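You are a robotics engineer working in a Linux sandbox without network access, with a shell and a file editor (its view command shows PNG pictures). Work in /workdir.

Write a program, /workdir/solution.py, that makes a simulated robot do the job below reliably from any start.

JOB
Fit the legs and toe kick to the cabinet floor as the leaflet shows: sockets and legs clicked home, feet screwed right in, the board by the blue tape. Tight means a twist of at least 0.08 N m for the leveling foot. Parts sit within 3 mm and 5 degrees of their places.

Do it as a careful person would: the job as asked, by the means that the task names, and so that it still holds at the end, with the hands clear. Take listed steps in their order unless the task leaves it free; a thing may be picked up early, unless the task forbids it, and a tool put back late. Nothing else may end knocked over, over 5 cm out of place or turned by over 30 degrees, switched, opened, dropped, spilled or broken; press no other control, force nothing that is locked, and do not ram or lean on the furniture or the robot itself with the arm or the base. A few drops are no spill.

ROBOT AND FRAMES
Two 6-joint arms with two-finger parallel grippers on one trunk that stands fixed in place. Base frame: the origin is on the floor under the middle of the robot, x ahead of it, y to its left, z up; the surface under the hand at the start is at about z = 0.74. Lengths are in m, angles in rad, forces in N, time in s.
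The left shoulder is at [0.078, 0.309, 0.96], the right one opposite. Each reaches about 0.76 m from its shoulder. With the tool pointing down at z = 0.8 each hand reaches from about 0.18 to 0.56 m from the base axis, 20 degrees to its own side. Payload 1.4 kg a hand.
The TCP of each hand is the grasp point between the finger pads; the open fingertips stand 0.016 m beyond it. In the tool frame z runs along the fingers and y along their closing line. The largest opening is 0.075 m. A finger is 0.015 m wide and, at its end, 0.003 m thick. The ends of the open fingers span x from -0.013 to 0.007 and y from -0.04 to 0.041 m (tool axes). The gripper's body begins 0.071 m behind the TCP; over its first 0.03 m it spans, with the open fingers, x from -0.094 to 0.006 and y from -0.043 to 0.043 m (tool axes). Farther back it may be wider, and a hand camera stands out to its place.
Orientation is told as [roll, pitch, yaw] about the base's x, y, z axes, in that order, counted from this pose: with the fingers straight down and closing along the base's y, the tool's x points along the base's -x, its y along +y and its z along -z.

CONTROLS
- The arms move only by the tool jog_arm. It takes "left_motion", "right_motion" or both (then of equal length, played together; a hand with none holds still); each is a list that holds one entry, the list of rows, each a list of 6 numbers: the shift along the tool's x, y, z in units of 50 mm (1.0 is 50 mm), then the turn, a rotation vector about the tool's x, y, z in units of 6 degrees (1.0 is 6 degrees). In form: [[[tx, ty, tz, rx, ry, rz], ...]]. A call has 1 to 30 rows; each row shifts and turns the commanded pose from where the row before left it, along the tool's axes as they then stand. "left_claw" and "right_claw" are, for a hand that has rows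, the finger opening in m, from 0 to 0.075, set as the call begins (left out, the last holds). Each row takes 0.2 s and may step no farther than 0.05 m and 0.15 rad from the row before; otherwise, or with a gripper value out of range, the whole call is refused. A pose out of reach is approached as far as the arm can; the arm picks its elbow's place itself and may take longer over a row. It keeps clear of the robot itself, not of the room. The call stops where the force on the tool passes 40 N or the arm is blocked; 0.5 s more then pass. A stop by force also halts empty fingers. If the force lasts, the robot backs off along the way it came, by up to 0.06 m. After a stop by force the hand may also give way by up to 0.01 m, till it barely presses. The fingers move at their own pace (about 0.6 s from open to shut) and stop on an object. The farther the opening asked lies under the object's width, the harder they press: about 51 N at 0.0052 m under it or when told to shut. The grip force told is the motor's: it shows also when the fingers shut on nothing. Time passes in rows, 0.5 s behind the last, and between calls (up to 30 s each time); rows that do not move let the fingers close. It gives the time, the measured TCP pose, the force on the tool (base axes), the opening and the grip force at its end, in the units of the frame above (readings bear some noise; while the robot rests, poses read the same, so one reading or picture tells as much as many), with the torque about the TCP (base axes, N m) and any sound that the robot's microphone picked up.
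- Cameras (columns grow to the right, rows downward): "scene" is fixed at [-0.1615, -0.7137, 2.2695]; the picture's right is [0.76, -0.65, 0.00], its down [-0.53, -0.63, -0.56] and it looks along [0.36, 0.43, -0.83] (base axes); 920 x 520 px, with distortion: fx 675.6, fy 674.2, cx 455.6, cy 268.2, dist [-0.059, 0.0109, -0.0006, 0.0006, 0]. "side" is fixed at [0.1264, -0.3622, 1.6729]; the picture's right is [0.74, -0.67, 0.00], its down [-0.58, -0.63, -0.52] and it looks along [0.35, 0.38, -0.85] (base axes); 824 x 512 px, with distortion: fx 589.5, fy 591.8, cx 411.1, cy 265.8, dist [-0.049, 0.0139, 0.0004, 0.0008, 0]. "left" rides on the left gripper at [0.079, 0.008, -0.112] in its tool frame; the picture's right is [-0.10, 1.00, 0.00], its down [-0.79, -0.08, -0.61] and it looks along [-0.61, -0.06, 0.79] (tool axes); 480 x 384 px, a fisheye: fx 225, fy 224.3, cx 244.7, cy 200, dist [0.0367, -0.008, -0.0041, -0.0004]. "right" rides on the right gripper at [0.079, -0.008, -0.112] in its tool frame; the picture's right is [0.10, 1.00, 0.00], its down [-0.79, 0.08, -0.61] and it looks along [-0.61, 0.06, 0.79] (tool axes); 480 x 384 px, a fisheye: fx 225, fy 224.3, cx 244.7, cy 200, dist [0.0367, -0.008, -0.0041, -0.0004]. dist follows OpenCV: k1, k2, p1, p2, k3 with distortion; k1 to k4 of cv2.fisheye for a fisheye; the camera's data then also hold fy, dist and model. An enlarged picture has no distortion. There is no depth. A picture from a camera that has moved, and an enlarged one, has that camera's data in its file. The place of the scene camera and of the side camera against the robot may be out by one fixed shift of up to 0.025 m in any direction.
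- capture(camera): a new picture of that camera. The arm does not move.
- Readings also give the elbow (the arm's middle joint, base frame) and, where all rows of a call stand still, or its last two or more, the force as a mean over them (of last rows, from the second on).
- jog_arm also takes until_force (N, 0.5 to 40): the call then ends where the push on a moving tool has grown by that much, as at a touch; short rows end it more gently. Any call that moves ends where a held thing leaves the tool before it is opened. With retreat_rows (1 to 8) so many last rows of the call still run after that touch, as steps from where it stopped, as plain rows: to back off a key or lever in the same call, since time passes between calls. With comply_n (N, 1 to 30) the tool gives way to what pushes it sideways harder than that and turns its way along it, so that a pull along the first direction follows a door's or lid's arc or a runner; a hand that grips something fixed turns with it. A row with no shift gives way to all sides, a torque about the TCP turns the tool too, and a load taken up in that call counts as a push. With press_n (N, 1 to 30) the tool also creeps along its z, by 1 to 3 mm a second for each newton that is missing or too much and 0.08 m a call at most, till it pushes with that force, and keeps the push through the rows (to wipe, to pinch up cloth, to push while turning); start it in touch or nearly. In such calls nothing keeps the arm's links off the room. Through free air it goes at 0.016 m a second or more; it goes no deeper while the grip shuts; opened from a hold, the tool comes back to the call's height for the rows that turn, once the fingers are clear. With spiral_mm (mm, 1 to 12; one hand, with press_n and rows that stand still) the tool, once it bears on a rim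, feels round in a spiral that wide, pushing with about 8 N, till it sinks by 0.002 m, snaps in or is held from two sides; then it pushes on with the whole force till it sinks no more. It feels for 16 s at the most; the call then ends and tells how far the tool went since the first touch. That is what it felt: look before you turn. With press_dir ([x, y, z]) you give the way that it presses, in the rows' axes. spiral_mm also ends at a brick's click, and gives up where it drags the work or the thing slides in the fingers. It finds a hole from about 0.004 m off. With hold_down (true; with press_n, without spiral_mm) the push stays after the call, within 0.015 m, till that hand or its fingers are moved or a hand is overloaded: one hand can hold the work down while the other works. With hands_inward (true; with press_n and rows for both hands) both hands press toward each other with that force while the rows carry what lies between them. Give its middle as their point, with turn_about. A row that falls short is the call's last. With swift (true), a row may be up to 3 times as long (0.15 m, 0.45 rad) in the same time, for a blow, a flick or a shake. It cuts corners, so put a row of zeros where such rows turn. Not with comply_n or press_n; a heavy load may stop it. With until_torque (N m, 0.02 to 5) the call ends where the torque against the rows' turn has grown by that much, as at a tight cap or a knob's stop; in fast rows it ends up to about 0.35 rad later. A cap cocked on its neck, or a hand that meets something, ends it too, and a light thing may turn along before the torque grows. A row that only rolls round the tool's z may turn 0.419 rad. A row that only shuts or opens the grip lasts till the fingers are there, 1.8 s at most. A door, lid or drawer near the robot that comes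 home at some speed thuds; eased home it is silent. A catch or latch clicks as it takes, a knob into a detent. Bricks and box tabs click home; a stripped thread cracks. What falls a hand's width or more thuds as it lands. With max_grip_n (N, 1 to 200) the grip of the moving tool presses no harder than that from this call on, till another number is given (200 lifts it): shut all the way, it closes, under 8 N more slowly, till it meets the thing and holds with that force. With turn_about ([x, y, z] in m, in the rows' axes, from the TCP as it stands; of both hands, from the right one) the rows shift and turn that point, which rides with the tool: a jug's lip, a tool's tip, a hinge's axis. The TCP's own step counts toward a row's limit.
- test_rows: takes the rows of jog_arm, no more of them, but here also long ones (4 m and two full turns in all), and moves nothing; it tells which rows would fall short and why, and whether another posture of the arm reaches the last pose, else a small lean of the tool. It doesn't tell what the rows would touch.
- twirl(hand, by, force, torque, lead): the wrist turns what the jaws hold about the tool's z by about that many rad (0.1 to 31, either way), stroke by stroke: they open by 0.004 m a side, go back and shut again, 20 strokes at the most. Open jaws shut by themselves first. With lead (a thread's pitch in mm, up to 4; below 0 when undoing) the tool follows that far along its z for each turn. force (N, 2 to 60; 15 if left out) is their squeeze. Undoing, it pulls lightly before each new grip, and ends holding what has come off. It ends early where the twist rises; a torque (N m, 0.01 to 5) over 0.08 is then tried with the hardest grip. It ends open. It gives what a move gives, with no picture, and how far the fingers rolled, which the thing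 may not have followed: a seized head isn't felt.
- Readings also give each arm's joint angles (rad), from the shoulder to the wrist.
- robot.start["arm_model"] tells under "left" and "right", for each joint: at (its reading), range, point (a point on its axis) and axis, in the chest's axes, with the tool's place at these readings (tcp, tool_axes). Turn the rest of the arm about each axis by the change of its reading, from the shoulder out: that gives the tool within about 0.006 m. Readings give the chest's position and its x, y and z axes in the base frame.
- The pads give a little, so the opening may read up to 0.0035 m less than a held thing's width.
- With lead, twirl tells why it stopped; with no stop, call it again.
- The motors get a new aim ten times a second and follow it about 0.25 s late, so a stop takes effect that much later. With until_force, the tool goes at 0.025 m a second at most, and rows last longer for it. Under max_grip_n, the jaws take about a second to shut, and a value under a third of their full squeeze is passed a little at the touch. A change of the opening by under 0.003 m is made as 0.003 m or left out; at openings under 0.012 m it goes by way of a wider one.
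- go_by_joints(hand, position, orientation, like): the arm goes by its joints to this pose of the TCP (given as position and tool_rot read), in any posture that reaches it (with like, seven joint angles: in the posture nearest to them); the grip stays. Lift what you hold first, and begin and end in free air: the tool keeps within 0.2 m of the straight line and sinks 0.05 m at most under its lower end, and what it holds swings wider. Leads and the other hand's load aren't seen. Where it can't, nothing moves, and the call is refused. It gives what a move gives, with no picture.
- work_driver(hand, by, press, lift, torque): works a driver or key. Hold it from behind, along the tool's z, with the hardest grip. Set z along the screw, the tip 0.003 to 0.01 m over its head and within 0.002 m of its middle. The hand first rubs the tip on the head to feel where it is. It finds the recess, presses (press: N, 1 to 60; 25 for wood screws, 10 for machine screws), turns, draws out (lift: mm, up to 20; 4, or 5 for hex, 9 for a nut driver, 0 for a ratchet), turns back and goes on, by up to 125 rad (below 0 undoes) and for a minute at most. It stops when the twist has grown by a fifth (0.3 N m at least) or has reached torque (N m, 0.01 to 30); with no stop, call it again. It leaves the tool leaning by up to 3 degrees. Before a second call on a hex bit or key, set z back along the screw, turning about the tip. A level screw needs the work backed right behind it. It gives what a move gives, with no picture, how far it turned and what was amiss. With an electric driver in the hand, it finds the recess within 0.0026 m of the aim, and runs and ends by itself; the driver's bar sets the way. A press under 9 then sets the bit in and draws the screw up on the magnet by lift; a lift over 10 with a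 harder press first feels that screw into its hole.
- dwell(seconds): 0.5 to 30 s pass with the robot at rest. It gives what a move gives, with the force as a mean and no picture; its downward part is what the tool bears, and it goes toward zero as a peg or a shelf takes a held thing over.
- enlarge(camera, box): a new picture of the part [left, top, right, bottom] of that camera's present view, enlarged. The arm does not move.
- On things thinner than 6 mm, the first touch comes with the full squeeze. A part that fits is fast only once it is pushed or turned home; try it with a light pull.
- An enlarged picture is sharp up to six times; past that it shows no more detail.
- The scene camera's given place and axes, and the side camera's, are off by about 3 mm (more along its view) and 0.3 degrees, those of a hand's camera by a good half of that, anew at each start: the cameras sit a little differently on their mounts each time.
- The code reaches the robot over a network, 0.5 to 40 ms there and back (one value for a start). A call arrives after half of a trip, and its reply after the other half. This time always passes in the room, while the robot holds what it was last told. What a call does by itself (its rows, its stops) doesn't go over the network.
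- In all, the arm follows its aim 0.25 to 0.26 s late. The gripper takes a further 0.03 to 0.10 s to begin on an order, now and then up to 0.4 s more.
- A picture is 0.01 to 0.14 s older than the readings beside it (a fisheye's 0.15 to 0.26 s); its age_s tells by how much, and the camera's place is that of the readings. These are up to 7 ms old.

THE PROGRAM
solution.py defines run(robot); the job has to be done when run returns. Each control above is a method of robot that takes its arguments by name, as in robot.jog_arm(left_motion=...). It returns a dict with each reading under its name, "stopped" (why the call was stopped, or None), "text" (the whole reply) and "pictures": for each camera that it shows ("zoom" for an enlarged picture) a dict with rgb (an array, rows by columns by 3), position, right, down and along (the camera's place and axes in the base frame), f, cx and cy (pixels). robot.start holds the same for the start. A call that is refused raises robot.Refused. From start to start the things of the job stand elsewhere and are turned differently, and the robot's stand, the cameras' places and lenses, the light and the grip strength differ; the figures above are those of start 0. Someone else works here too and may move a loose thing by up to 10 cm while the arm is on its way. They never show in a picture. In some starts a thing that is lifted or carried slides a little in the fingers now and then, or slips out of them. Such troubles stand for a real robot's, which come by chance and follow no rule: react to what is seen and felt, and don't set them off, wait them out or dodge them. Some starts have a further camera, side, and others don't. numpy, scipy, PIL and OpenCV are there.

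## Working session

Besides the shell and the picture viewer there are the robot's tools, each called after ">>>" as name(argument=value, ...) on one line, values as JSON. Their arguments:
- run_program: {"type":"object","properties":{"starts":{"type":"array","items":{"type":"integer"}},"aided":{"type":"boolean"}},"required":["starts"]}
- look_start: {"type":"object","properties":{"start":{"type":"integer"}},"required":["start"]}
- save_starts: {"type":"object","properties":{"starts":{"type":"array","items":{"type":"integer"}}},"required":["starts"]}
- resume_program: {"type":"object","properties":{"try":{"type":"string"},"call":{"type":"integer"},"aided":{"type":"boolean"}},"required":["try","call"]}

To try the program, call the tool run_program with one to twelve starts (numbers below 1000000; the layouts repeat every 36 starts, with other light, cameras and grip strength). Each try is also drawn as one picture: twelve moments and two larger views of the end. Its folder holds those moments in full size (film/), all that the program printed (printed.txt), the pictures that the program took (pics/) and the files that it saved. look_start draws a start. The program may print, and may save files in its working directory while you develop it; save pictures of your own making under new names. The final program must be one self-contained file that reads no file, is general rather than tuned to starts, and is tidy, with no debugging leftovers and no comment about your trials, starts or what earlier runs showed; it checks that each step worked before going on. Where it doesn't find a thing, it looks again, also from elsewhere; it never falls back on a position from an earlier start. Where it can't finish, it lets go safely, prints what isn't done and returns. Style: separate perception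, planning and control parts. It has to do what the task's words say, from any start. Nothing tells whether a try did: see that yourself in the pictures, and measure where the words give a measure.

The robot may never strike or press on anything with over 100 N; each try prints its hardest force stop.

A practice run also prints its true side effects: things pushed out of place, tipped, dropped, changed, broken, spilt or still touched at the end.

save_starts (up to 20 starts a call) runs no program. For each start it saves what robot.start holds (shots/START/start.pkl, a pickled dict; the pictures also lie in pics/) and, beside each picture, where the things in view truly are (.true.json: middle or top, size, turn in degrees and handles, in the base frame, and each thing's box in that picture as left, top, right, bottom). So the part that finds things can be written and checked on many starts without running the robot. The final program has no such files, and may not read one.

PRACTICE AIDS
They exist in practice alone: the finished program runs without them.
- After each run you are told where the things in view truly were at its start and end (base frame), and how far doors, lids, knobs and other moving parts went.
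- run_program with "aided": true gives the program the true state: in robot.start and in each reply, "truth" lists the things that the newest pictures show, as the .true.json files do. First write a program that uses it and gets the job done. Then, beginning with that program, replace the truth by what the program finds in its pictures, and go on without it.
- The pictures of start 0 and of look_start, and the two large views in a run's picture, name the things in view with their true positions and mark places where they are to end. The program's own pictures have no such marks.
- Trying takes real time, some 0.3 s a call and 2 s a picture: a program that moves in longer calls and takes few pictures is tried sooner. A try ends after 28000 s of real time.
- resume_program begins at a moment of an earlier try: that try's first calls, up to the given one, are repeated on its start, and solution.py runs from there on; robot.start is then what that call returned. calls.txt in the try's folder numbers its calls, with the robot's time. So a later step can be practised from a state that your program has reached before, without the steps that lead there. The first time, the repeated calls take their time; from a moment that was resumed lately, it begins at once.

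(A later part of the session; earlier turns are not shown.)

```bash
cd /workdir; cat src/a_base.py
```

```text
"""Fit four sockets, two clips, four legs, four feet and the toe kick board to a cabinet floor.

The file has five parts: geometry and models, perception, planning, control, and the job itself.
Lengths are in metres and angles in radians; a pose is a 4 x 4 matrix in the base frame.
"""
import itertools
from contextlib import contextmanager, suppress
from dataclasses import dataclass
from functools import cached_property

import cv2
import numpy as np
from scipy.ndimage import gaussian_filter1d
from scipy.optimize import least_squares
from scipy.spatial.transform import Rotation

# ======================================================================================
# Geometry and models
# ======================================================================================

MM = 0.001
DEG = np.pi / 180
UP = np.array([0.0, 0.0, 1.0])
TABLE_Z = 0.74
PANEL_Z = 0.758


class Setback(Exception):
    """A step did not work out; it may be tried again."""


def unit(vectors):
    return vectors / (np.linalg.norm(vectors, axis=-1, keepdims=True) + 1e-12)


def wrap(angle):
    return (angle + np.pi) % (2 * np.pi) - np.pi


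def shift(x=0.0, y=0.0, z=0.0):
    """Translation, or a stack of them."""
    offset = np.stack(np.broadcast_arrays(x, y, z), -1)
    poses = np.tile(np.eye(4), offset.shape[:-1] + (1, 1))
    poses[..., :3, 3] = offset
    return poses


def turn(axis, angle):
    """Rotation about the axis 'x', 'y' or 'z', or a stack of them."""
    i, j = {"x": (1, 2), "y": (2, 0), "z": (0, 1)}[axis]
    poses = np.tile(np.eye(4), np.shape(angle) + (1, 1))
    poses[..., i, i] = poses[..., j, j] = np.cos(angle)
    poses[..., j, i] = np.sin(angle)
    poses[..., i, j] = -np.sin(angle)
    return poses


FINGERS_DOWN = turn("y", np.pi)
inverse = np.linalg.inv


def apply(pose, points):
    return points @ np.swapaxes(pose[..., :3, :3], -1, -2) + (pose[:3, 3] if pose.ndim == 2 else pose[..., None, :3, 3])


def place_of(pose):
    return pose[..., :3, 3]


def yaw_of(pose):
    return np.arctan2(pose[1, 0], pose[0, 0])


def rotation_vector(matrix):
    return Rotation.from_matrix(matrix[..., :3, :3]).as_rotvec()


def moved(pose, twist, pivot=None):
    """The pose turned by twist[3:] about the pivot (its own origin if none) and shifted by twist[:3]."""
    pivot = place_of(pose) if pivot is None else pivot
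    motion = np.eye(4)
    motion[:3, :3] = Rotation.from_rotvec(twist[3:]).as_matrix()
    motion[:3, 3] = pivot + twist[:3] - motion[:3, :3] @ pivot
    return motion @ pose


def twist_between(start, end):
    """The twist for which moved(start, twist) is end."""
    return np.concatenate([place_of(end) - place_of(start), rotation_vector(end @ inverse(start))], -1)


def between(start, end, length, angle):
    """Evenly spaced poses after the start and up to the end, no farther apart than the length and the angle."""
    twist = twist_between(start, end)
    count = 1 + int(max(np.linalg.norm(twist[:3]) / length, np.linalg.norm(twist[3:]) / angle))
    return [moved(start, twist * (k + 1) / count) for k in range(count)]


def turn_between(start, end):
    """The shortest rotation vector that takes one direction to another."""
    axis = np.cross(start, end)
    return unit(axis) * np.arctan2(np.linalg.norm(axis), start @ end)


def lean_of(pose, other=np.eye(4)):
    """The angle between the z axes of two poses."""
    return np.arccos(np.clip(pose[:3, 2] @ other[:3, 2], -1, 1))


def level(pose, height):
    """The upright pose with the same place and heading, at the given height."""
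    return shift(pose[0, 3], pose[1, 3], height) @ turn("z", yaw_of(pose))


class Solid:
    """A box, or the upright cylinder that fits into it; given in millimetres."""

    def __init__(self, x, y, z, round_=False):
        low, high = np.array([x, y, z], float).T * MM
        self.middle, self.half, self.round = (low + high) / 2, (high - low) / 2, round_

    def distance(self, points):
        """Signed distance of points from the surface."""
        over = np.abs(points - self.middle)
        if self.round:
            over = [np.hypot(over[..., 0], over[..., 1]) - self.half[0], over[..., 2] - self.half[2]]
        else:
            over = [over[..., i] - self.half[i] for i in range(3)]
        return np.sqrt(sum(np.maximum(o, 0) ** 2 for o in over)) + np.minimum(np.maximum.reduce(over), 0)

    def entry(self, eye, rays, shrink):
        """Multiple of each ray at which it enters the solid; infinite where it misses."""
        eye, half = eye - self.middle, self.half - shrink
        rays = np.where(np.abs(rays) < 1e-9, 1e-9, rays)
        near, far = (-np.sign(rays) * half - eye) / rays, (np.sign(rays) * half - eye) / rays
        if self.round:
            square, along = (rays[:, :2] ** 2).sum(1), rays[:, :2] @ eye[:2]
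            root = along ** 2 - square * (eye[:2] @ eye[:2] - half[0] ** 2)
            reach = np.sign(root) * np.sqrt(np.abs(root))
            near[:, 0], far[:, 0] = (-along - reach) / square, (-along + reach) / square
        near, far = near.max(1), far.min(1)
        return np.where((near < far) & (far > 0), near, np.inf)

    def corners(self):
        if self.round:
            ring = circle(self.half[0] / MM, 0, 24)[:, :3]
            return np.vstack([ring - self.half * UP, ring + self.half * UP]) + self.middle
        return self.middle + self.half * np.array(list(itertools.product((-1, 1), repeat=3)))

    def edges(self, spacing):
        """Points along the sharp edges, each with its tangent."""
        if self.round:
            radius = self.half[0] / MM
            return np.vstack([circle(radius, (self.middle[2] + side * self.half[2]) / MM, int(6.3 * radius / spacing))
                              for side in (-1, 1)])
        return np.vstack([line(a / MM, b / MM, spacing) for a, b in itertools.combinations(self.corners(), 2)
                          if np.count_nonzero(a - b) == 1 and np.linalg.norm(a - b) > 8 * MM])


def cylinder(radius, bottom, top):
    return Solid((-radius, radius), (-radius, radius), (bottom, top), round_=True)


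def circle(radius, height, count, middle=(0, 0)):
    """Rows of point and tangent, anticlockwise round a level circle given in millimetres."""
    angle = (np.arange(count) + 0.5) * 2 * np.pi / count
    cos, sin = np.cos(angle), np.sin(angle)
    points = np.c_[middle[0] + radius * cos, middle[1] + radius * sin, np.full(count, height)]
    return np.c_[points * MM, -sin, cos, np.zeros(count)]


def line(start, end, spacing):
    """Rows of point and tangent along a straight edge given in millimetres."""
    start, span = np.array(start, float), np.subtract(end, start)
    count = max(2, int(np.linalg.norm(span) / spacing))
    points = start + (np.arange(count)[:, None] + 0.5) / count * span
    return np.c_[points * MM, np.tile(unit(span), (count, 1))]


def rectangle(x, y, spacing, z=0):
    corners = [(x[0], y[0], z), (x[1], y[0], z), (x[1], y[1], z), (x[0], y[1], z)]
    return np.vstack([line(corners[i - 1], corners[i], spacing) for i in range(4)])


def reverse(edges):
    return edges * [1, 1, 1, -1, -1, -1]


class Shape:
    """A kind of thing: its solids, the edges that a camera sees on it and how it may come to rest.

    Each tint weighs the logarithms of red, green and blue so that the thing stands out from some
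    background. A flat shape is seen by its marks alone, which have the thing on their left.
    Besides upright, it may rest in the attitudes that a tilt and a spin before it give, in degrees.
    The grain is how closely its edges can be expected to fit a picture, in millimetres.
    """

    def __init__(self, name, solids, tints=(0, 0, 0), marks=(), spacing=3.0, flat=False, rests=(), grain=0.35):
        self.name, self.solids, self.flat, self.grain = name, solids, flat, grain * MM
        self.tints, self.spacing = np.array(tints, np.float32, ndmin=2), spacing
        self.rests = [turn("y", tilt * DEG) @ turn("z", spin * DEG) for tilt, spin in [(0, 0), *rests]]
        self.edges = np.vstack(list(marks) + ([] if flat else [solid.edges(spacing) for solid in solids]))
        self.corners = np.vstack([solid.corners() for solid in solids])
        self.middle = (self.corners.min(0) + self.corners.max(0)) / 2
        self.radius = np.linalg.norm(self.corners - self.middle, axis=1).max()
        self.round = all(solid.round for solid in solids)
        if solids[0].round:
            self.middle = self.middle * UP

    def distance(self, points):
        return np.minimum.reduce([solid.distance(points) for solid in self.solids])

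    def entry(self, eye, rays, shrink=0.0):
        return np.minimum.reduce([solid.entry(eye, rays, shrink) for solid in self.solids])

    def contrast(self, change):
        """How well a change of the colours' logarithms suits a step from the background onto this shape."""
        return (change @ self.tints.T).max(-1)

    def resting(self, spot, support, rest, yaw=0.0):
        """The pose in which it rests in that attitude on a level support, with its middle over the spot."""
        pose = turn("z", yaw) @ rest
        return shift(*(spot[:2] - apply(pose, self.middle)[:2]), support - apply(pose, self.corners)[:, 2].min()) @ pose


# Holes in the panel's frame: x along its length, y toward the blue tape, z up from its top face.
HOLES = {"left tape-side": (-155, 78), "right tape-side": (155, 78), "left plain": (-155, -78), "right plain": (155, -78)}
CLIP_HOLES = [name for name, (_, y) in HOLES.items() if y > 0]
DARK = [(-0.4, -0.4, -0.4), (-1.2, -0.3, 0.7)]

PANEL = Shape("cabinet floor", [Solid((-205, 205), (-135, 135), (-18, 0))], [(0.6, 0, 1.4), (-2, 0, 2)], flat=True, marks=[
    *[rectangle((-205, 205), (-135, 135), 5, z) for z in (0, -18)], reverse(rectangle((-100, 100), (75, 99), 5)),
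    *[reverse(circle(7.4, 0, 14, hole)) for hole in HOLES.values()]])
SOCKET = Shape("socket", [cylinder(21, 18, 42.8), cylinder(27, 13.8, 18), cylinder(7, 0.7, 13.8)], DARK,
               [circle(16.4, 42.4, 30)], rests=[(32, 0), (103, 0), (180, 0)])
LEG = Shape("leg", [cylinder(16, 0.8, 79.2)], DARK, [circle(11.3, 79.2, 24)], rests=[(90, 0)])  # its upper end is the open one
LEG_FLIPPED = shift(0, 0, 80 * MM) @ turn("x", np.pi)
FOOT = Shape("foot", [cylinder(25.3, 25, 37.8), cylinder(10.9, 0.8, 25)], [(-3, 0, 3), (-3, -1.5, 3)],
             [circle(15.7, 38, 30)], rests=[(60, 0), (180, 0)])
CLIP = Shape("clip", [cylinder(25.5, 0, 18)] + [Solid((-12, 12), y, (0, top)) for y, top in [
    ((27.2, 48.5), 4), ((27.2, 31.2), 24), ((44.5, 48.5), 24), ((27.2, 28), 30.2), ((47.7, 48.5), 30.2)]],
    (4, -4, 0), [circle(21.5, 18, 40)], rests=[(90, -17), (90, -163), (167, 90), (90, -90)])
FITTED_TINTS = [*CLIP.tints, (3, 0, -1.5)]  # a fitted clip may be seen against the board
FITTED_CLIP = Shape("clip", CLIP.solids, FITTED_TINTS, [circle(21.5, 18, 40)])
CLIP_RING, CLIP_CHANNEL = Shape("ring", CLIP.solids[:1], FITTED_TINTS), Shape("channel", CLIP.solids[1:], FITTED_TINTS)
BOARD = Shape("board", [Solid((-205, 205), (-6, 6), (0, 88))], (6, -9.6, 3.6), spacing=6, grain=0.7, marks=[
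    line((x, *start), (x, *end), spacing) for x in (-205, 205) for start, end, spacing in [
        ((-6, 0), (-6, 88), 5), ((6, 0), (6, 88), 5), ((-6, 0), (6, 0), 1.2), ((-6, 88), (6, 88), 1.2)]])
LEAFLET = Shape("leaflet", [Solid((-215, 215), (-25, 305), (-110, 6))], (0.6, 0, 1.4), [rectangle((-210, 210), (0, 297), 6)], 6, flat=True)
LEAFLET_LEAN = shift(0, 0, 18 * MM) @ turn("x", 61 * DEG)
RACK = Shape("rack", [Solid((-20, 20), (-175, 175), (0, 15))], spacing=99)
ROBOT_BEAM = Shape("robot", [Solid((-100, 155), (-420, 420), (770, 865)), Solid((-100, 40), (-60, 60), (770, 1600))], spacing=999)

# Height of each part's origin over the panel when it is home, and how deep it goes into what takes it.
HOME_HEIGHT = {SOCKET: -13 * MM, CLIP: 5 * MM, LEG: 5 * MM, FOOT: 61 * MM, BOARD: 9 * MM}
DEPTH = {SOCKET: 13 * MM, CLIP: 25 * MM, LEG: 25 * MM, FOOT: 24 * MM, BOARD: 27 * MM}
PLACES = {SOCKET: list(HOLES), CLIP: CLIP_HOLES, LEG: list(HOLES), FOOT: list(HOLES), BOARD: [None]}  # in the leaflet's order
CLICKING = (SOCKET, LEG)
RECEIVER = {CLIP: SOCKET, LEG: SOCKET, FOOT: LEG}
TIPS = {BOARD: np.array([(-0.155, 0, 0), (0.155, 0, 0)])}  # the points that go in first, where that is not the origin
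STRIP_SPAN = 540 * MM  # between the two strips in which sockets and feet are laid out
CHANNEL = 37.8 * MM  # from the middle of a clip's ring to the middle of its channel
CLIP_LEAD = 3 * DEG  # a clip is set this far anticlockwise of its home, since tightening the foot takes it along
THREAD_LENGTH, THREAD_PITCH = 9 * MM, 3 * MM
FOOT_WIDTH, FOOT_GRIP = 50.5 * MM, 31.5 * MM  # of the rim by which a foot is turned, and its height on the foot


@dataclass(eq=False)
class Thing:
    shape: Shape
    pose: np.ndarray
    ends_known: bool = True  # false for a leg that may lie the other way round

    @property
    def middle(self):
        return apply(self.pose, self.shape.middle)

    def sunk_into(self, home):
        """Whether it stands in that home, if not all the way down."""
        x, y, z = place_of(inverse(home) @ self.pose)
        return np.hypot(x, y) < 6 * MM and z < DEPTH[self.shape] - 3 * MM and lean_of(self.pose, home) < 7 * DEG


class World:
    """What the robot believes to be where."""

    def __init__(self):
        self.panel = None
        self.panel_origin = None  # where it lay at first
        self.loose = []
        self.fitted = {}  # (shape, hole) -> Thing; the board has no hole
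        self.last_seen = None  # where a part that has gone astray was last seen
        self.turned = dict.fromkeys(HOLES, 0.0)  # how far each foot has been turned
        self.tight = set()  # the holes whose feet are tight
        self.screwed = set()  # those at which, besides, any clip stands right
        self.fixtures = [Thing(ROBOT_BEAM, np.eye(4))]
        self.ground = TABLE_Z + 0.09  # the hands stay over this height until the table has been looked over

    def things(self, without=()):
        every = self.fixtures + self.loose + list(self.fitted.values()) + ([self.panel] if self.panel else [])
        return [thing for thing in every if thing not in without]

    @contextmanager
    def hands_over(self, height):
        """Keep the hands that far over the table, on which things may stand unknown."""
        ground, self.ground = self.ground, max(self.ground, TABLE_Z + height)
        try:
            yield
        finally:
            self.ground = ground

    def lose(self, thing):
        """Strike a thing off, to be looked for again."""
        self.loose = [other for other in self.loose if other is not thing]
        self.last_seen = thing.middle

    def unfit(self, shape, hole):
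        """Note that a part is not home, though it should still be at its place."""
        self.loose.append(self.fitted.pop((shape, hole)))

    def at_hand(self, shape):
        return [thing for thing in self.loose if thing.shape is shape]

    def missing(self, shape):
        """How many parts of a shape are not accounted for."""
        return len(PLACES[shape]) - sum(thing.shape is shape for thing in self.things())

    def home(self, shape, hole):
        """The pose in which a part is to end."""
        x, y = np.array(HOLES[hole]) * MM if hole else (0.0, HOLES[CLIP_HOLES[0]][1] * MM + CHANNEL)
        return self.panel.pose @ shift(x, y, HOME_HEIGHT[shape])

    def move_panel(self, pose):
        for thing in self.fitted.values():
            thing.pose = pose @ inverse(self.panel.pose) @ thing.pose
        self.panel.pose = pose

    def support(self, spot):
        """Height of the surface under a spot."""
        local = apply(inverse(level(self.panel.pose, PANEL_Z)), np.r_[spot[:2], PANEL_Z])
        return PANEL_Z if PANEL.distance(local) < 1e-6 else TABLE_Z


# The hand in its tool frame, in millimetres: a finger's outline as x, z and thickness, and the body.
FINGER = np.array([(-6, 16, 3), (7, 16, 3), (7, -10, 8), (-28, -10, 8), (-50, -35, 19), (7, -50, 26), (-70, -47, 26),
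                   (-95, -55, 26), (-95, -72, 26), (7, -72, 26)]) * MM
HAND_BODY = Solid((-95, 9), (-50, 50), (-125, -66))
FINGER_BALLS = np.array([(-4.5, 14.5, 1.5), (5.5, 14.5, 1.5), (4.5, 5, 2.5), (-12, 5, 2.5), (3.5, -7, 3.5), (-21, -7, 3.5),
                         (1, -20, 6), (-14, -20, 6), (-29, -20, 6), (-3, -36, 10), (-21, -36, 10), (-38, -36, 10),
                         (-5, -55, 12), (-27, -55, 12), (-50, -55, 12), (-70, -58, 11), (-87, -62, 8)]) * MM
BODY_BALLS = np.array([(x, y, -78, 14) for x in (-6, -31, -56, -81) for y in (-31, 0, 31)] + [
    (-44, 0, -110, 34), (-44, 0, -140, 34), (-44, 0, -170, 42), (-84, 0, -101, 16), (10, 0, -126, 12), (35, 0, -126, 12),
    (60, 0, -126, 12), (88, 4, -123, 16), (88, -4, -123, 16)]) * MM
HAND = Shape("hand", [HAND_BODY, Solid((-40, 9), (-18, 18), (-66, 16)), Solid((-85, 105), (-30, 30), (-170, -100))], spacing=99)
LINK = Shape("link", [Solid((-42, 42), (-42, 42), (-42, 42))], spacing=99)
WIDEST = 0.075
FINGERTIP = np.array([0, 0, 16]) * MM
SHUT_TIPS = np.array(list(itertools.product((-6, 7), (-3, 3), (16,)))) * MM


def hand_balls(opening):
    """Rows of x, y, z and radius that fill out the hand."""
    x, z, radius = FINGER_BALLS.T
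    return np.vstack([np.c_[x, side * (opening / 2 + radius), z, radius] for side in (-1, 1)] + [BODY_BALLS])


class Linkage:
    """An arm's geometry, and how its true joints and camera differ from those that are read."""

    SHOULDER_Z, SHOULDER_OUT, UPPER, LOWER, BEND, WRIST = 0.96, 0.02, 0.264, 0.25224, 0.24017, 0.0741
    TOOL = np.array([0.0439, 0.0, 0.1663])
    LOW = np.array([-2.583, -1.536, BEND + 0.12, -1.536, 0.035, -2.059])
    HIGH = np.array([3.019, 2.059, 2.97, 1.536, 3.107, 2.059])
    FOLD = np.array([0, -0.49, 1, -0.51, 0, 0])  # bends the elbow so that the hand draws straight in
    # Radians by which each joint gives under a newton metre: in its motor, and in its link, where no reading shows it.
    MOTOR_GIVE = 1 / np.array([400, 350, 350, 13, 13, 13])
    MOST_GIVE = 0.33  # the robot takes a wrist that gives more than this for blocked
    LINK_GIVE = np.array([1, 1, 1, 0, 0, 0]) / 1000
    # Expected size of the errors: joint zeros, sag of two joints, a shift of the whole, the camera's mount.
    ERROR_SIZE = np.r_[np.array([0.7, 0.8, 0.8, 4, 3, 3.5, 0.6, 0.6]) * DEG, np.array([25, 15, 12, 1.7, 1.7, 1.7]) * MM, [0.17 * DEG] * 3]
    USUAL = np.array([0.3, 0.6, 1.75, 0.8, np.pi / 2, 0.3])  # in such a posture they nearly cancel at the fingers

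    def __init__(self, side):
        self.sense = {"left": -1, "right": 1}[side]
        self.base = np.array([0.06, -0.3 * self.sense, self.SHOULDER_Z])
        self.errors = np.zeros(len(self.ERROR_SIZE))

    def joint_places(self, joints):
        """Elbow, wrist, and the joint that carries the hand."""
        yaw, upper, elbow, wrist = np.moveaxis(joints, -1, 0)[:4]
        slope = np.stack([upper, upper + elbow - self.BEND, upper + elbow + wrist], -1)
        lengths = np.array([self.UPPER, self.LOWER, self.WRIST])
        out, up = self.SHOULDER_OUT + np.cumsum(lengths * np.sin(slope), -1), np.cumsum(lengths * np.cos(slope), -1)
        yaw = self.sense * yaw[..., None]
        return self.base + np.stack([out * np.cos(yaw), out * np.sin(yaw), up], -1)

    def forward(self, joints):
        yaw, upper, elbow, wrist, swing, roll = np.moveaxis(joints, -1, 0)
        pose = (turn("z", self.sense * yaw) @ turn("y", upper + elbow + wrist - np.pi)
                @ turn("x", self.sense * (np.pi / 2 - swing)) @ turn("z", -self.sense * roll) @ FINGERS_DOWN)
        pose[..., :3, 3] = self.joint_places(joints)[..., 2, :] + pose[..., :3, :3] @ self.TOOL
        return pose

    def backward(self, pose):
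        """Joint angles for a tool pose; past its reach the elbow's angle goes below its range."""
        centre = place_of(pose) - pose[..., :3, :3] @ self.TOOL - self.base
        yaw = np.arctan2(centre[..., 1], centre[..., 0])
        local = turn("z", -yaw) @ pose @ FINGERS_DOWN
        slope = np.arctan2(local[..., 0, 2], local[..., 2, 2]) + np.pi
        out = np.hypot(centre[..., 0], centre[..., 1]) - self.SHOULDER_OUT - self.WRIST * np.sin(slope)
        up = centre[..., 2] - self.WRIST * np.cos(slope)
        cosine = (out ** 2 + up ** 2 - self.UPPER ** 2 - self.LOWER ** 2) / (2 * self.UPPER * self.LOWER)
        bend = np.arccos(np.clip(cosine, -1, 1)) - np.maximum(cosine - 1, 0)
        upper = np.arctan2(out, up) - np.arctan2(self.LOWER * np.sin(bend), self.UPPER + self.LOWER * np.cos(bend))
        swing = np.pi / 2 + self.sense * np.arcsin(np.clip(local[..., 1, 2], -1, 1))
        roll = -self.sense * np.arctan2(local[..., 1, 0], local[..., 1, 1])
        return np.stack([self.sense * yaw, upper, bend + self.BEND, slope - upper - bend - self.BEND, swing, roll], -1)

    def jacobian(self, joints):
        """Columns of the tool's twist for a unit turn of each joint."""
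        return twist_between(self.forward(joints), self.forward(joints + 1e-5 * np.eye(6))).T / 1e-5

    def within_reach(self, pose):
        """The pose, or else the nearest one that the joints' ranges allow."""
        joints = self.backward(pose)
        if self.slack(joints) > 0:
            return pose
        low = self.low(joints)
        fit = least_squares(lambda angles: twist_between(self.forward(angles), pose) * [1, 1, 1, 0.2, 0.2, 0.2],
                            np.clip(joints, low + 0.01, self.HIGH - 0.01), bounds=(low, self.HIGH), max_nfev=20)
        return self.forward(fit.x)

    def torques(self, joints, push, point):
        """The joints' torques with which the hand pushes so at a point of its tool frame."""
        poses = self.true_pose(joints[..., None, :] + 1e-5 * np.eye(7, 6))
        places = place_of(poses) + np.einsum("...jab,...b->...ja", poses[..., :3, :3], point)
        return (places[..., :6, :] - places[..., 6:, :]) @ push / 1e-5

    def room(self, joints, senses):
        """How far each joint's aim may lead in that sense."""
        return np.minimum(np.where(senses > 0, self.HIGH - joints, joints - self.LOW) - 0.01, self.MOST_GIVE)

    def joint_error(self, joints):
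        error = np.zeros(joints.shape) + self.errors[:6]
        forearm = np.sin(joints[..., 1] + joints[..., 2] - self.BEND)
        error[..., 1] += self.errors[6] * (np.sin(joints[..., 1]) + 0.6 * forearm)
        error[..., 2] += self.errors[7] * forearm
        return error

    def straightest(self, joints):
        """The elbow's bend at which the arm reaches farthest: the greater its errors that way, the sooner it falls short."""
        outward = unit(self.joint_places(joints)[..., 1, :] - self.base)
        return np.sqrt(np.abs(outward @ self.errors[8:11]) / 0.135)[..., None]

    def true_pose(self, joints):
        """Where the tool is when the joints read so."""
        bend = joints[..., 2:3] - self.BEND
        fold = np.sqrt(bend ** 2 + self.straightest(joints) ** 4 / (bend ** 2 + 0.05)) - np.abs(bend)
        return shift(*self.errors[8:11]) @ self.forward(joints + self.joint_error(joints) + fold * self.FOLD)

    def read_joints(self, pose):
        """What the joints read when the tool is truly there."""
        joints = self.backward(shift(*-self.errors[8:11]) @ pose)
        joints = joints - self.joint_error(joints)
        folded = joints[..., 2:3] - self.BEND
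        half = (np.maximum(folded, 0) ** 2 + 0.05) / 2
        bend = np.sqrt(np.maximum(half + np.sqrt(np.maximum(half ** 2 - self.straightest(joints) ** 4, 0)) - 0.05, 0))
        return joints + np.minimum(bend - folded, 0) * self.FOLD

    def camera_pose(self, joints, mount):
        return self.true_pose(joints) @ moved(mount, self.errors[11:])

    def low(self, joints):
        """The lower ends of the joints' useful ranges near that posture."""
        return np.maximum(self.LOW, np.where(self.FOLD == 1, self.BEND + self.straightest(joints), -np.inf))

    def slack(self, joints):
        """How far the nearest joint is from the end of its range."""
        return np.minimum(joints - self.low(joints), self.HIGH - joints).min(-1)
```

```bash
cd /workdir; cat src/d_act.py src/g_job.py
```

```text
# ======================================================================================
# Control
# ======================================================================================


def jog(ways, **options):
    """Send the motors' aim of one arm, or of both at once, through poses. Returns why it stopped early, if it did."""
    for arm, poses in ways.items():
        steps = inverse(np.array([arm.aim, *poses[:-1]])) @ np.array(poses)
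        rows = np.c_[place_of(steps) / (50 * MM), rotation_vector(steps) / (6 * DEG)]
        options[f"{arm.side}_motion"] = [rows.round(6).tolist()]
    reply = next(iter(ways)).call("jog_arm", **options)
    for arm, poses in ways.items():
        arm.note(reply)
        arm.aim = arm.read_pose if reply["stopped"] else poses[-1]
    return reply["stopped"]


class Arm:
    """Moves one arm and reads its senses. aim is the pose that its motors were last told."""

    def __init__(self, robot, side):
        self.robot, self.side, self.linkage = robot, side, Linkage(side)
        self.load, self.clicks, self.pops, self.stalls = None, 0, 0, 0
        self.note(robot.start)
        self.aim, self.lag, self.bend = self.read_pose, np.zeros(6), np.zeros(6)
        picture = robot.capture(camera=side)["pictures"][side]
        self.mount = inverse(self.read_pose) @ picture_pose(picture)
        self.lens = View(picture, self.linkage, self.mount, self.width)

    def call(self, control, **arguments):
        try:
            return getattr(self.robot, control)(**arguments)
        except self.robot.Refused as refusal:
            raise Setback(f"the robot refused a call ({refusal})") from refusal

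    def note(self, reply):
        def reading(name):
            return reply.get(f"{self.side}_{name}")

        self.read_pose = shift(*reading("position"))
        self.read_pose[:3, :3] = Rotation.from_euler("xyz", reading("tool_rot")).as_matrix() @ FINGERS_DOWN[:3, :3]
        self.force, self.torque = np.array(reading("mean force") or reading("force")), np.array(reading("wrist_torque"))
        self.width, self.joints = reading("width"), self.linkage.backward(self.read_pose)
        snaps, pops = (str(reply.get("heard")).count(sound) for sound in ("snap", "pop"))
        self.clicks, self.pops = self.clicks + snaps - pops, self.pops + pops

    @property
    def pose(self):
        return self.linkage.true_pose(self.joints - self.bend)

    def play(self, poses, claw=None, rest=2, **options):
        """Send the motors' aim through these poses, a row each. Returns why it stopped early, if it did."""
        corners = [self.aim, *map(self.linkage.within_reach, poses)]
        poses = [pose for start, end in zip(corners, corners[1:]) for pose in between(start, end, 45 * MM, 0.145)] or [self.aim]
        poses += poses[-1:] * rest
        if claw is not None:
            options[f"{self.side}_claw"] = float(np.clip(claw, 0, WIDEST))
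        for first in range(0, len(poses), 30):
            if stopped := jog({self: poses[first:first + 30]}, **options):
                return stopped
        return None

    def glide(self, aim, step=12 * MM, **options):
        """Take the motors' aim straight to a new one."""
        return self.play(between(self.aim, aim, step, 5 * step), **options)

    def reading_at(self, pose):
        return self.linkage.forward(self.linkage.read_joints(pose))

    def steer(self, pose, step=12 * MM, dip=0.0, **options):
        """Move by as much as the tool is off the pose, whatever lies between the motors' aim and their reading.

        With a dip the tool comes down from at least that far above, so that the joints' friction has the same sense each time.
        """
        aim = moved(self.aim, twist_between(self.read_pose, self.reading_at(pose)))
        if not dip:
            return self.glide(aim, step, **options)
        above = shift(0, 0, max(dip, self.aim[2, 3] - aim[2, 3] - 3 * MM)) @ aim
        return self.play(between(self.aim, above, step, 5 * step) + between(above, aim, step, 5 * step), **options)

    def tare(self):
        """Take note of the motors' lag while the tool touches nothing. A great one means that the robot has given up the aim."""
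        if np.linalg.norm(place_of(self.aim) - place_of(self.read_pose)) > 10 * MM:
            self.aim = self.read_pose
        self.lag = twist_between(self.read_pose, self.aim)

    def aim_for(self, pose, push, point, lag):
        """The aim with which the hand is at a pose while it pushes with a point of its tool frame.

        It leads by as much as the joints give; the push is cut down where the wrist has no room for that.
        """
        linkage = self.linkage
        joints = linkage.read_joints(pose)
        torques = linkage.torques(joints, push, point)
        torques *= np.clip((linkage.room(joints, torques) / (linkage.MOTOR_GIVE * np.abs(torques) + 1e-9))[3:].min(), 0, 1)
        self.bend = linkage.LINK_GIVE * torques
        return moved(linkage.forward(joints + linkage.MOTOR_GIVE * torques + self.bend), lag)

    def bear(self, poses, pushes, point, lags, **options):
        """Lead the hand through poses while it pushes with a point of its tool frame."""
        aims = [self.aim_for(pose, push, point, lag) for pose, push, lag in zip(poses, pushes, lags)]
        return self.play(between(self.aim, aims[0], (3 + np.linalg.norm(pushes[0]) / 5) * MM, 4 * DEG) + aims[1:], **options)

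    def relax(self):
        """Take the push off whatever the hand bears on."""
        for _ in range(2):
            aim, self.bend = moved(self.linkage.forward(self.joints - self.bend), self.lag), np.zeros(6)
            self.glide(aim, step=8 * MM, rest=0)

    def grip(self, force=200):
        self.play([], claw=0.0, rest=4, max_grip_n=force)

    def holds(self, width):
        return -4.5 * MM < self.width - width < 3 * MM

    def body(self):
        """The arm as things that may stand in the other camera's way."""
        links = link_balls(self.linkage, self.joints)[0]
        return [Thing(HAND, self.pose)] + [Thing(LINK, shift(*centre)) for centre in links]

    def travel(self, way, gaps, claw=None):
        """Follow a row of joint angles, slowly where the gaps are small. Returns whether the tool got to its end."""
        self.tare()
        poses = self.linkage.forward(way)
        twists = twist_between(poses[:-1], poses[1:])
        lengths = np.maximum(np.linalg.norm(twists[:, :3], axis=1), 0.25 * np.linalg.norm(twists[:, 3:], axis=1))
        rows = np.r_[0, np.cumsum(lengths / np.clip(0.8 * np.minimum(gaps[:-1], gaps[1:]), 8 * MM, 30 * MM))]
        marks = np.linspace(0, rows[-1], 2 + int(rows[-1]))[1:]
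        poses = self.linkage.forward(np.stack([np.interp(marks, rows, angles) for angles in way.T], -1))
        roomy = np.minimum(np.interp(marks, rows, gaps), 35 * MM).argmax()  # before that, moving fingers might meet something
        first = roomy if claw is not None and (claw < self.width - 3 * MM or claw > self.width + 3 * MM and gaps[0] < 5 * MM) else 0
        stopped = first and self.play(poses[:first], rest=0) or self.play(poses[first:], claw)
        self.stalls = 0 if np.linalg.norm(place_of(poses[-1]) - place_of(self.read_pose)) < 15 * MM else self.stalls + 1
        if stopped:
            raise Setback(f"the {self.side} arm did not get through ({stopped})")
        return not self.stalls

    def unwind(self, joints):
        """Go by the joints to a posture, for an arm that no longer follows its rows."""
        pose, self.stalls = self.linkage.forward(joints), 0
        angles = Rotation.from_matrix((pose @ inverse(FINGERS_DOWN))[:3, :3]).as_euler("xyz")
        self.note(self.call("go_by_joints", hand=self.side, position=place_of(pose).tolist(), orientation=angles.tolist(),
                            like=np.insert(joints, 2, 0).tolist()))
        self.aim = self.read_pose

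    def view(self, point=None, radius=0.0):
        """The whole picture of the hand's camera, or an enlarged one round a point."""
        if point is None:
            return View(self.call("capture", camera=self.side)["pictures"][self.side], self.linkage, self.mount, self.width)
        local = apply(inverse(self.linkage.camera_pose(self.joints, self.mount)), point)
        half = np.clip(radius * self.lens.focal[0] / np.linalg.norm(local), 30, 150)
        middle = np.clip(self.lens.pixels_of(local), half, self.lens.size - half)
        box = [int(round(side)) for side in (*(middle - half), *(middle + half))]
        return View(self.call("enlarge", camera=self.side, box=box)["pictures"]["zoom"], self.linkage, self.mount, self.width)


class Plunge:
    """A hand's straight way down from where it is. It pushes with a point that is given in its tool frame."""

    def __init__(self, arm, point, down=-UP):
        arm.tare()
        self.arm, self.point, self.down, self.start = arm, point, down, arm.pose

    @property
    def depth(self):
        return (apply(self.arm.pose, self.point) - apply(self.start, self.point)) @ self.down

    def go(self, depth, force=0.0, asides=np.zeros((1, 3)), **options):
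        """Go to a depth and push on from there; shifts to the side come with the push that it takes to slide."""
        poses = shift(*(depth * self.down + asides).T) @ self.start
        return self.arm.bear(poses, force * (self.down + asides / (6 * MM)), self.point, [self.arm.lag] * len(poses), **options)

    def press(self, force, done=lambda: False):
        """Raise the push step by step, to that force or until it is done."""
        for push in np.minimum(np.arange(5, force + 10, 5), force):
            if done() or self.go(self.depth, push):
                return

    def wiggle(self, force, radius):
        """Circle under a push, so that a part that bears on a rim or is wedged finds its way in."""
        share = np.linspace(0, 1, 22)[:, None]
        asides = radius * np.sin(np.pi * share) ** 0.7 * np.c_[np.cos(5 * np.pi * share), np.sin(5 * np.pi * share), 0 * share]
        self.go(self.depth, force, asides)
        self.go(self.depth, force)


class Nudge:
    """A hand's small and exact moves with a load, which allow for the sag and the friction of each joint."""

    TRIALS = np.array([0.5, 0.6, 0.8, 1.6, 1.6, 1.6]) * DEG * np.array(list(itertools.product((-1, 1), repeat=6)))

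    def __init__(self, arm):
        """Learn both from a move of all joints to and fro in free air, in the senses that swing the load least."""
        linkage, corners = arm.linkage, apply(arm.load.seat, arm.load.thing.shape.corners)
        middle, lags = linkage.backward(arm.aim), []
        swings = apply(linkage.forward(middle + self.TRIALS), corners) - apply(arm.aim, corners)
        trial = self.TRIALS[np.linalg.norm(swings, axis=2).max(1).argmin()]
        for sense in (1, -1, 0):
            arm.glide(linkage.forward(middle + sense * trial), step=3 * MM, rest=3)
            lags.append(linkage.backward(arm.aim) - arm.joints)
        self.arm, self.sag, self.friction = arm, (lags[0] + lags[1]) / 2, np.abs(lags[0] - lags[1]) / 2

    def to(self, goal, push=np.zeros(3)):
        """Bring the load to a pose, where it is to push so with its origin."""
        arm, linkage = self.arm, self.arm.linkage
        joints = linkage.read_joints(goal @ inverse(arm.load.seat))
        torques = linkage.torques(joints, push, place_of(arm.load.seat))
        arm.bend = linkage.LINK_GIVE * torques
        senses = np.clip((joints + arm.bend - arm.joints) / (0.03 * DEG), -1, 1)
        arm.glide(linkage.forward(joints + self.sag + self.friction * senses + linkage.MOTOR_GIVE * torques + arm.bend), step=3 * MM)


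class Clamp:
    """Hands that move together while the fingertips of each press on something in a direction of their own."""

    def __init__(self, inwards):
        for arm in inwards:
            arm.tare()
        self.inwards, self.starts, self.state = inwards, {arm: arm.pose for arm in inwards}, np.zeros(5)

    @property
    def offset(self):
        return self.state[:3]

    @property
    def closure(self):
        """By how much the hands have come nearer to each other."""
        return sum((apply(arm.pose, FINGERTIP) - apply(self.starts[arm], FINGERTIP)) @ inward for arm, inward in self.inwards.items())

    def go(self, offset, squeeze, lift=0.0, **options):
        """Shift both hands by an offset from their start, and press with these forces."""
        state = np.r_[offset, squeeze, lift]
        count = int(np.clip(np.abs((state - self.state) / [5 * MM, 5 * MM, 2 * MM, 2, 1]).max(), 4, 28))
        states, self.state = [*np.linspace(self.state, state, count + 1)[1:], state, state], state

        def aim(arm, inward, state):
            pose = shift(*state[:3]) @ self.starts[arm]
            return arm.linkage.within_reach(arm.aim_for(pose, state[3] * inward + state[4] * UP, FINGERTIP, arm.lag))

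        if jog({arm: [aim(arm, inward, state) for state in states] for arm, inward in self.inwards.items()}, **options):
            raise Setback("the hands were stopped while they pressed on something")


class Crank:
    """A hand's clockwise swing round the axis of a foot's home, which is true to its camera's view at a few angles."""

    def __init__(self, arm, home, grasp, sweep, height):
        arm.tare()
        self.arm, self.home, self.grasp, self.sweep = arm, home, grasp, sweep
        self.point = apply(inverse(grasp), FOOT_GRIP * UP)
        self.angle, self.height, self.push, self.twists = 0.0, height, 0.0, [0.05]
        self.marks = np.linspace(0, sweep, 2 + int(sweep / (45 * DEG)))
        self.lags = np.tile(arm.lag, (len(self.marks), 1))

    def tool(self, home, angle, height):
        return home @ shift(0, 0, height) @ turn("z", -angle) @ self.grasp

    def swing(self, angle, height=None, **options):
        """Swing to an angle, and to the grasp on a foot that stands that high over its home."""
        count, height = 2 + int(abs(angle - self.angle) / (8 * DEG)), self.height if height is None else height
        angles, heights = np.linspace((self.angle, self.height), (angle, height), count).T
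        lags = np.stack([np.interp(angles, self.marks, column) for column in self.lags.T], -1)
        self.angle, self.height = angle, height
        if self.arm.bear(self.tool(self.home, angles, heights), [-self.push * UP] * count, self.point, lags, **options):
            raise Setback("the hand was stopped while it turned a foot")

    def miss(self, home):
        """The twist by which the hand is off its place round a home that its camera shows there."""
        return twist_between(self.arm.read_pose, self.arm.reading_at(self.tool(home, self.angle, self.height)))

    def rehearse(self, see_home):
        """Swing with open fingers, and learn at each mark how the aim must differ from the plan."""
        for gain, index in itertools.product((1.0, 0.5), np.roll(range(len(self.marks)), -1)):
            self.swing(self.marks[index])
            self.lags[slice(index, None) if index and gain == 1 else index] += gain * self.miss(see_home())

    def stroke(self, steps, push):
        """Grip the foot, turn it by each of the steps under a push, let go and swing back. Notes the twist after each step."""
        first = self.angle
        self.arm.grip(12 + 1.5 * push)
        if not self.arm.holds(FOOT_WIDTH):
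            raise Setback("the fingers missed the foot")
        self.push = push
        for step in steps:
            self.swing(self.angle + step, max(self.height - step * THREAD_PITCH / (2 * np.pi), 0), rest=0)
            self.twists.append(self.arm.torque[2])
        self.push = 0.0
        self.swing(self.angle - Linkage.MOTOR_GIVE[5] * max(self.twists[-1] - 0.08, 0), rest=0)
        self.swing(self.angle, claw=opening_for(FOOT_WIDTH), rest=2)
        self.swing(first)

    @property
    def added_twist(self):
        """By how much the twist has lately stood over that of the free run."""
        return np.mean(self.twists[-2:]) - np.percentile(self.twists, 30)


# ======================================================================================
# The job
# ======================================================================================


class Job:
    """Takes the leaflet's steps in their order, and goes on after a setback."""

    TRIES = 8

    def __init__(self, robot):
        self.world = World()
        self.arms = [Arm(robot, side) for side in ("left", "right")]
        self.planner = Planner(self.world, self.arms)
        self.scout = Scout(self.world, self.arms, self.planner)
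        self.fitter = Fitter(self.world, self.planner, self.scout)

    @property
    def holder(self):
        return next((arm for arm in self.arms if arm.load), None)

    # ---------------------------------------------------------------- the steps

    def prepare(self, attempt):
        self.scout.learn_arms()
        self.scout.survey()

    def make_room(self, attempt, board=None):
        """Draw the panel nearer where its far side is at the end of the arms' reach, or the board needs the room."""
        pull = None if attempt else self.planner.panel_pull(board)
        if pull:
            self.fitter.pull_panel(*pull)

    def bring(self, shape, hole, attempt):
        """Make one move toward having a part of that shape in its place."""
        if self.world.last_seen is not None or not self.world.at_hand(shape):
            self.scout.look_into(shape, hole)
            self.scout.find_missing()
        for thing in self.world.at_hand(shape):
            self.scout.learn_ends(thing)
        things = [thing for thing in self.world.at_hand(shape) if thing.ends_known]
        if not things:
            raise Setback(f"no {shape.name} is at hand")
        self.world.move_panel(level(self.world.panel.pose, PANEL_Z))
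        home = self.world.home(shape, hole)
        in_place = [thing for thing in things if np.linalg.norm((thing.middle - place_of(home))[:2]) < 30 * MM]
        on_panel = [thing for thing in things if self.world.support(thing.middle) == PANEL_Z]
        moves = (self.planner.next_move(choice, home, attempt) for choice in (in_place, on_panel, things) if choice)
        move = next(filter(None, moves), None)
        if move is None:
            self.fitter.rake(*self.planner.rake(things))
        elif move.final and shape in CLICKING and attempt % 3 < 2 and move.thing.sunk_into(home):
            self.fitter.press_again(move, hole)
        else:
            self.fitter.take(move)
            if move.final:
                self.fitter.insert(move.arm, hole, 1.2 if attempt or shape is FOOT else 0.5)
            else:
                self.fitter.set_down(move.arm, move.goal)

    def fit(self, shape, hole, attempt):
        for _ in range(8):
            if (shape, hole) not in self.world.fitted:
                self.bring(shape, hole, attempt)
        if (shape, hole) not in self.world.fitted:
            raise Setback(f"no {shape.name} could be brought to its place")
        if shape is FOOT:
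            self.fitter.screw(hole)

    def take_board(self, board, attempt):
        """Take the board; one that no hand can take from behind the panel is first drawn nearer."""
        for drawn in (False, True):
            plan = self.planner.board_move(board)
            if plan and self.fitter.take_board(*plan):
                return
            if drawn or self.world.support(place_of(board.pose)) == PANEL_Z:
                raise Setback("the board could not be taken")
            self.make_room(0, board)
            self.fitter.draw_board(self.scout.find_board(touched=attempt > 0), 10 + attempt)
            board = self.scout.find_board(touched=True)

    def fit_board(self, attempt):
        """Take the board and put it in. After a setback it may be in its clips already; if in hand, it is taken anew now and then."""
        if attempt % 4 == 3 and self.holder:
            self.fitter.put_aside(self.holder)
        if not self.holder:
            board = self.scout.find_board(touched=attempt > 0)
            miss = place_of(inverse(self.world.home(BOARD, None)) @ board.pose)
            if (np.abs(miss) < np.array([15, 6, 6]) * MM).all() and self.fitter.right_board(board):
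                return
            self.take_board(board, attempt)
        self.fitter.insert_board(self.holder)

    # ---------------------------------------------------------------- their order

    def undone(self):
        """The parts that are not yet home, in the leaflet's order; within one kind, the far places come first."""
        def reach(hole):
            return min(np.linalg.norm(place_of(self.world.home(BOARD, hole)) - arm.linkage.base) for arm in self.arms)

        return [(shape, hole) for shape, holes in PLACES.items()
                for hole in (sorted(holes, key=reach, reverse=True) if self.world.panel else holes)
                if (shape, hole) not in self.world.fitted or shape is FOOT and hole not in self.world.screwed]

    def recover(self):
        """Free the hands after a setback, and find again what has gone astray."""
        for arm in self.arms:
            if arm.load and arm.width < arm.load.width and not arm.holds(arm.load.width):
                self.world.last_seen, arm.load = place_of(arm.pose), None
            self.fitter.back_off(arm)
            if arm.stalls > 2 and not arm.load:
                arm.unwind(PARKED)
        if self.world.panel:
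            self.scout.check_panel()
        for arm in self.arms:
            if arm.load and arm.load.thing.shape is not BOARD:
                self.fitter.put_aside(arm)

    def persist(self, step, *args):
        """Try a step until it works; returns whether it did."""
        for attempt in range(self.TRIES):
            try:
                if attempt:
                    self.recover()
                step(*args, attempt)
                return True
            except (Setback, ValueError) as setback:
                print(f"Setback: {setback}.")
        return False

    def work(self):
        for _ in range(2 * len(self.undone())):
            if any(arm.pops for arm in self.arms):
                self.persist(lambda attempt: self.scout.check_clicked())
            if not self.undone():
                return
            shape, hole = self.undone()[0]
            if not (self.persist(self.fit_board) if shape is BOARD else self.persist(self.fit, shape, hole)):
                return

    def withdraw(self, attempt):
        """Bring the hands clear of the work, after setting down what they hold."""
        for arm in self.arms:
            if arm.load:
                self.fitter.back_off(arm)
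                self.fitter.put_aside(arm)
            self.fitter.back_off(arm)
            self.scout.park(arm)

    def give_up(self):
        for arm in self.arms:
            with suppress(Setback):
                if arm.load:
                    self.fitter.lower_and_let_go(arm)
                self.fitter.back_off(arm)

    def report(self):
        for shape, hole in self.undone():
            print(f"Not done: the {shape.name}" + (f" at the {hole} hole." if hole else "."))
        if not self.undone():
            print("Done: the sockets, clips, legs, feet and the board are fitted.")


def run(robot):
    job = Job(robot)
    if job.persist(job.prepare) and job.persist(job.make_room):
        job.work()
    if not job.persist(job.withdraw):
        job.give_up()
    job.report()
```

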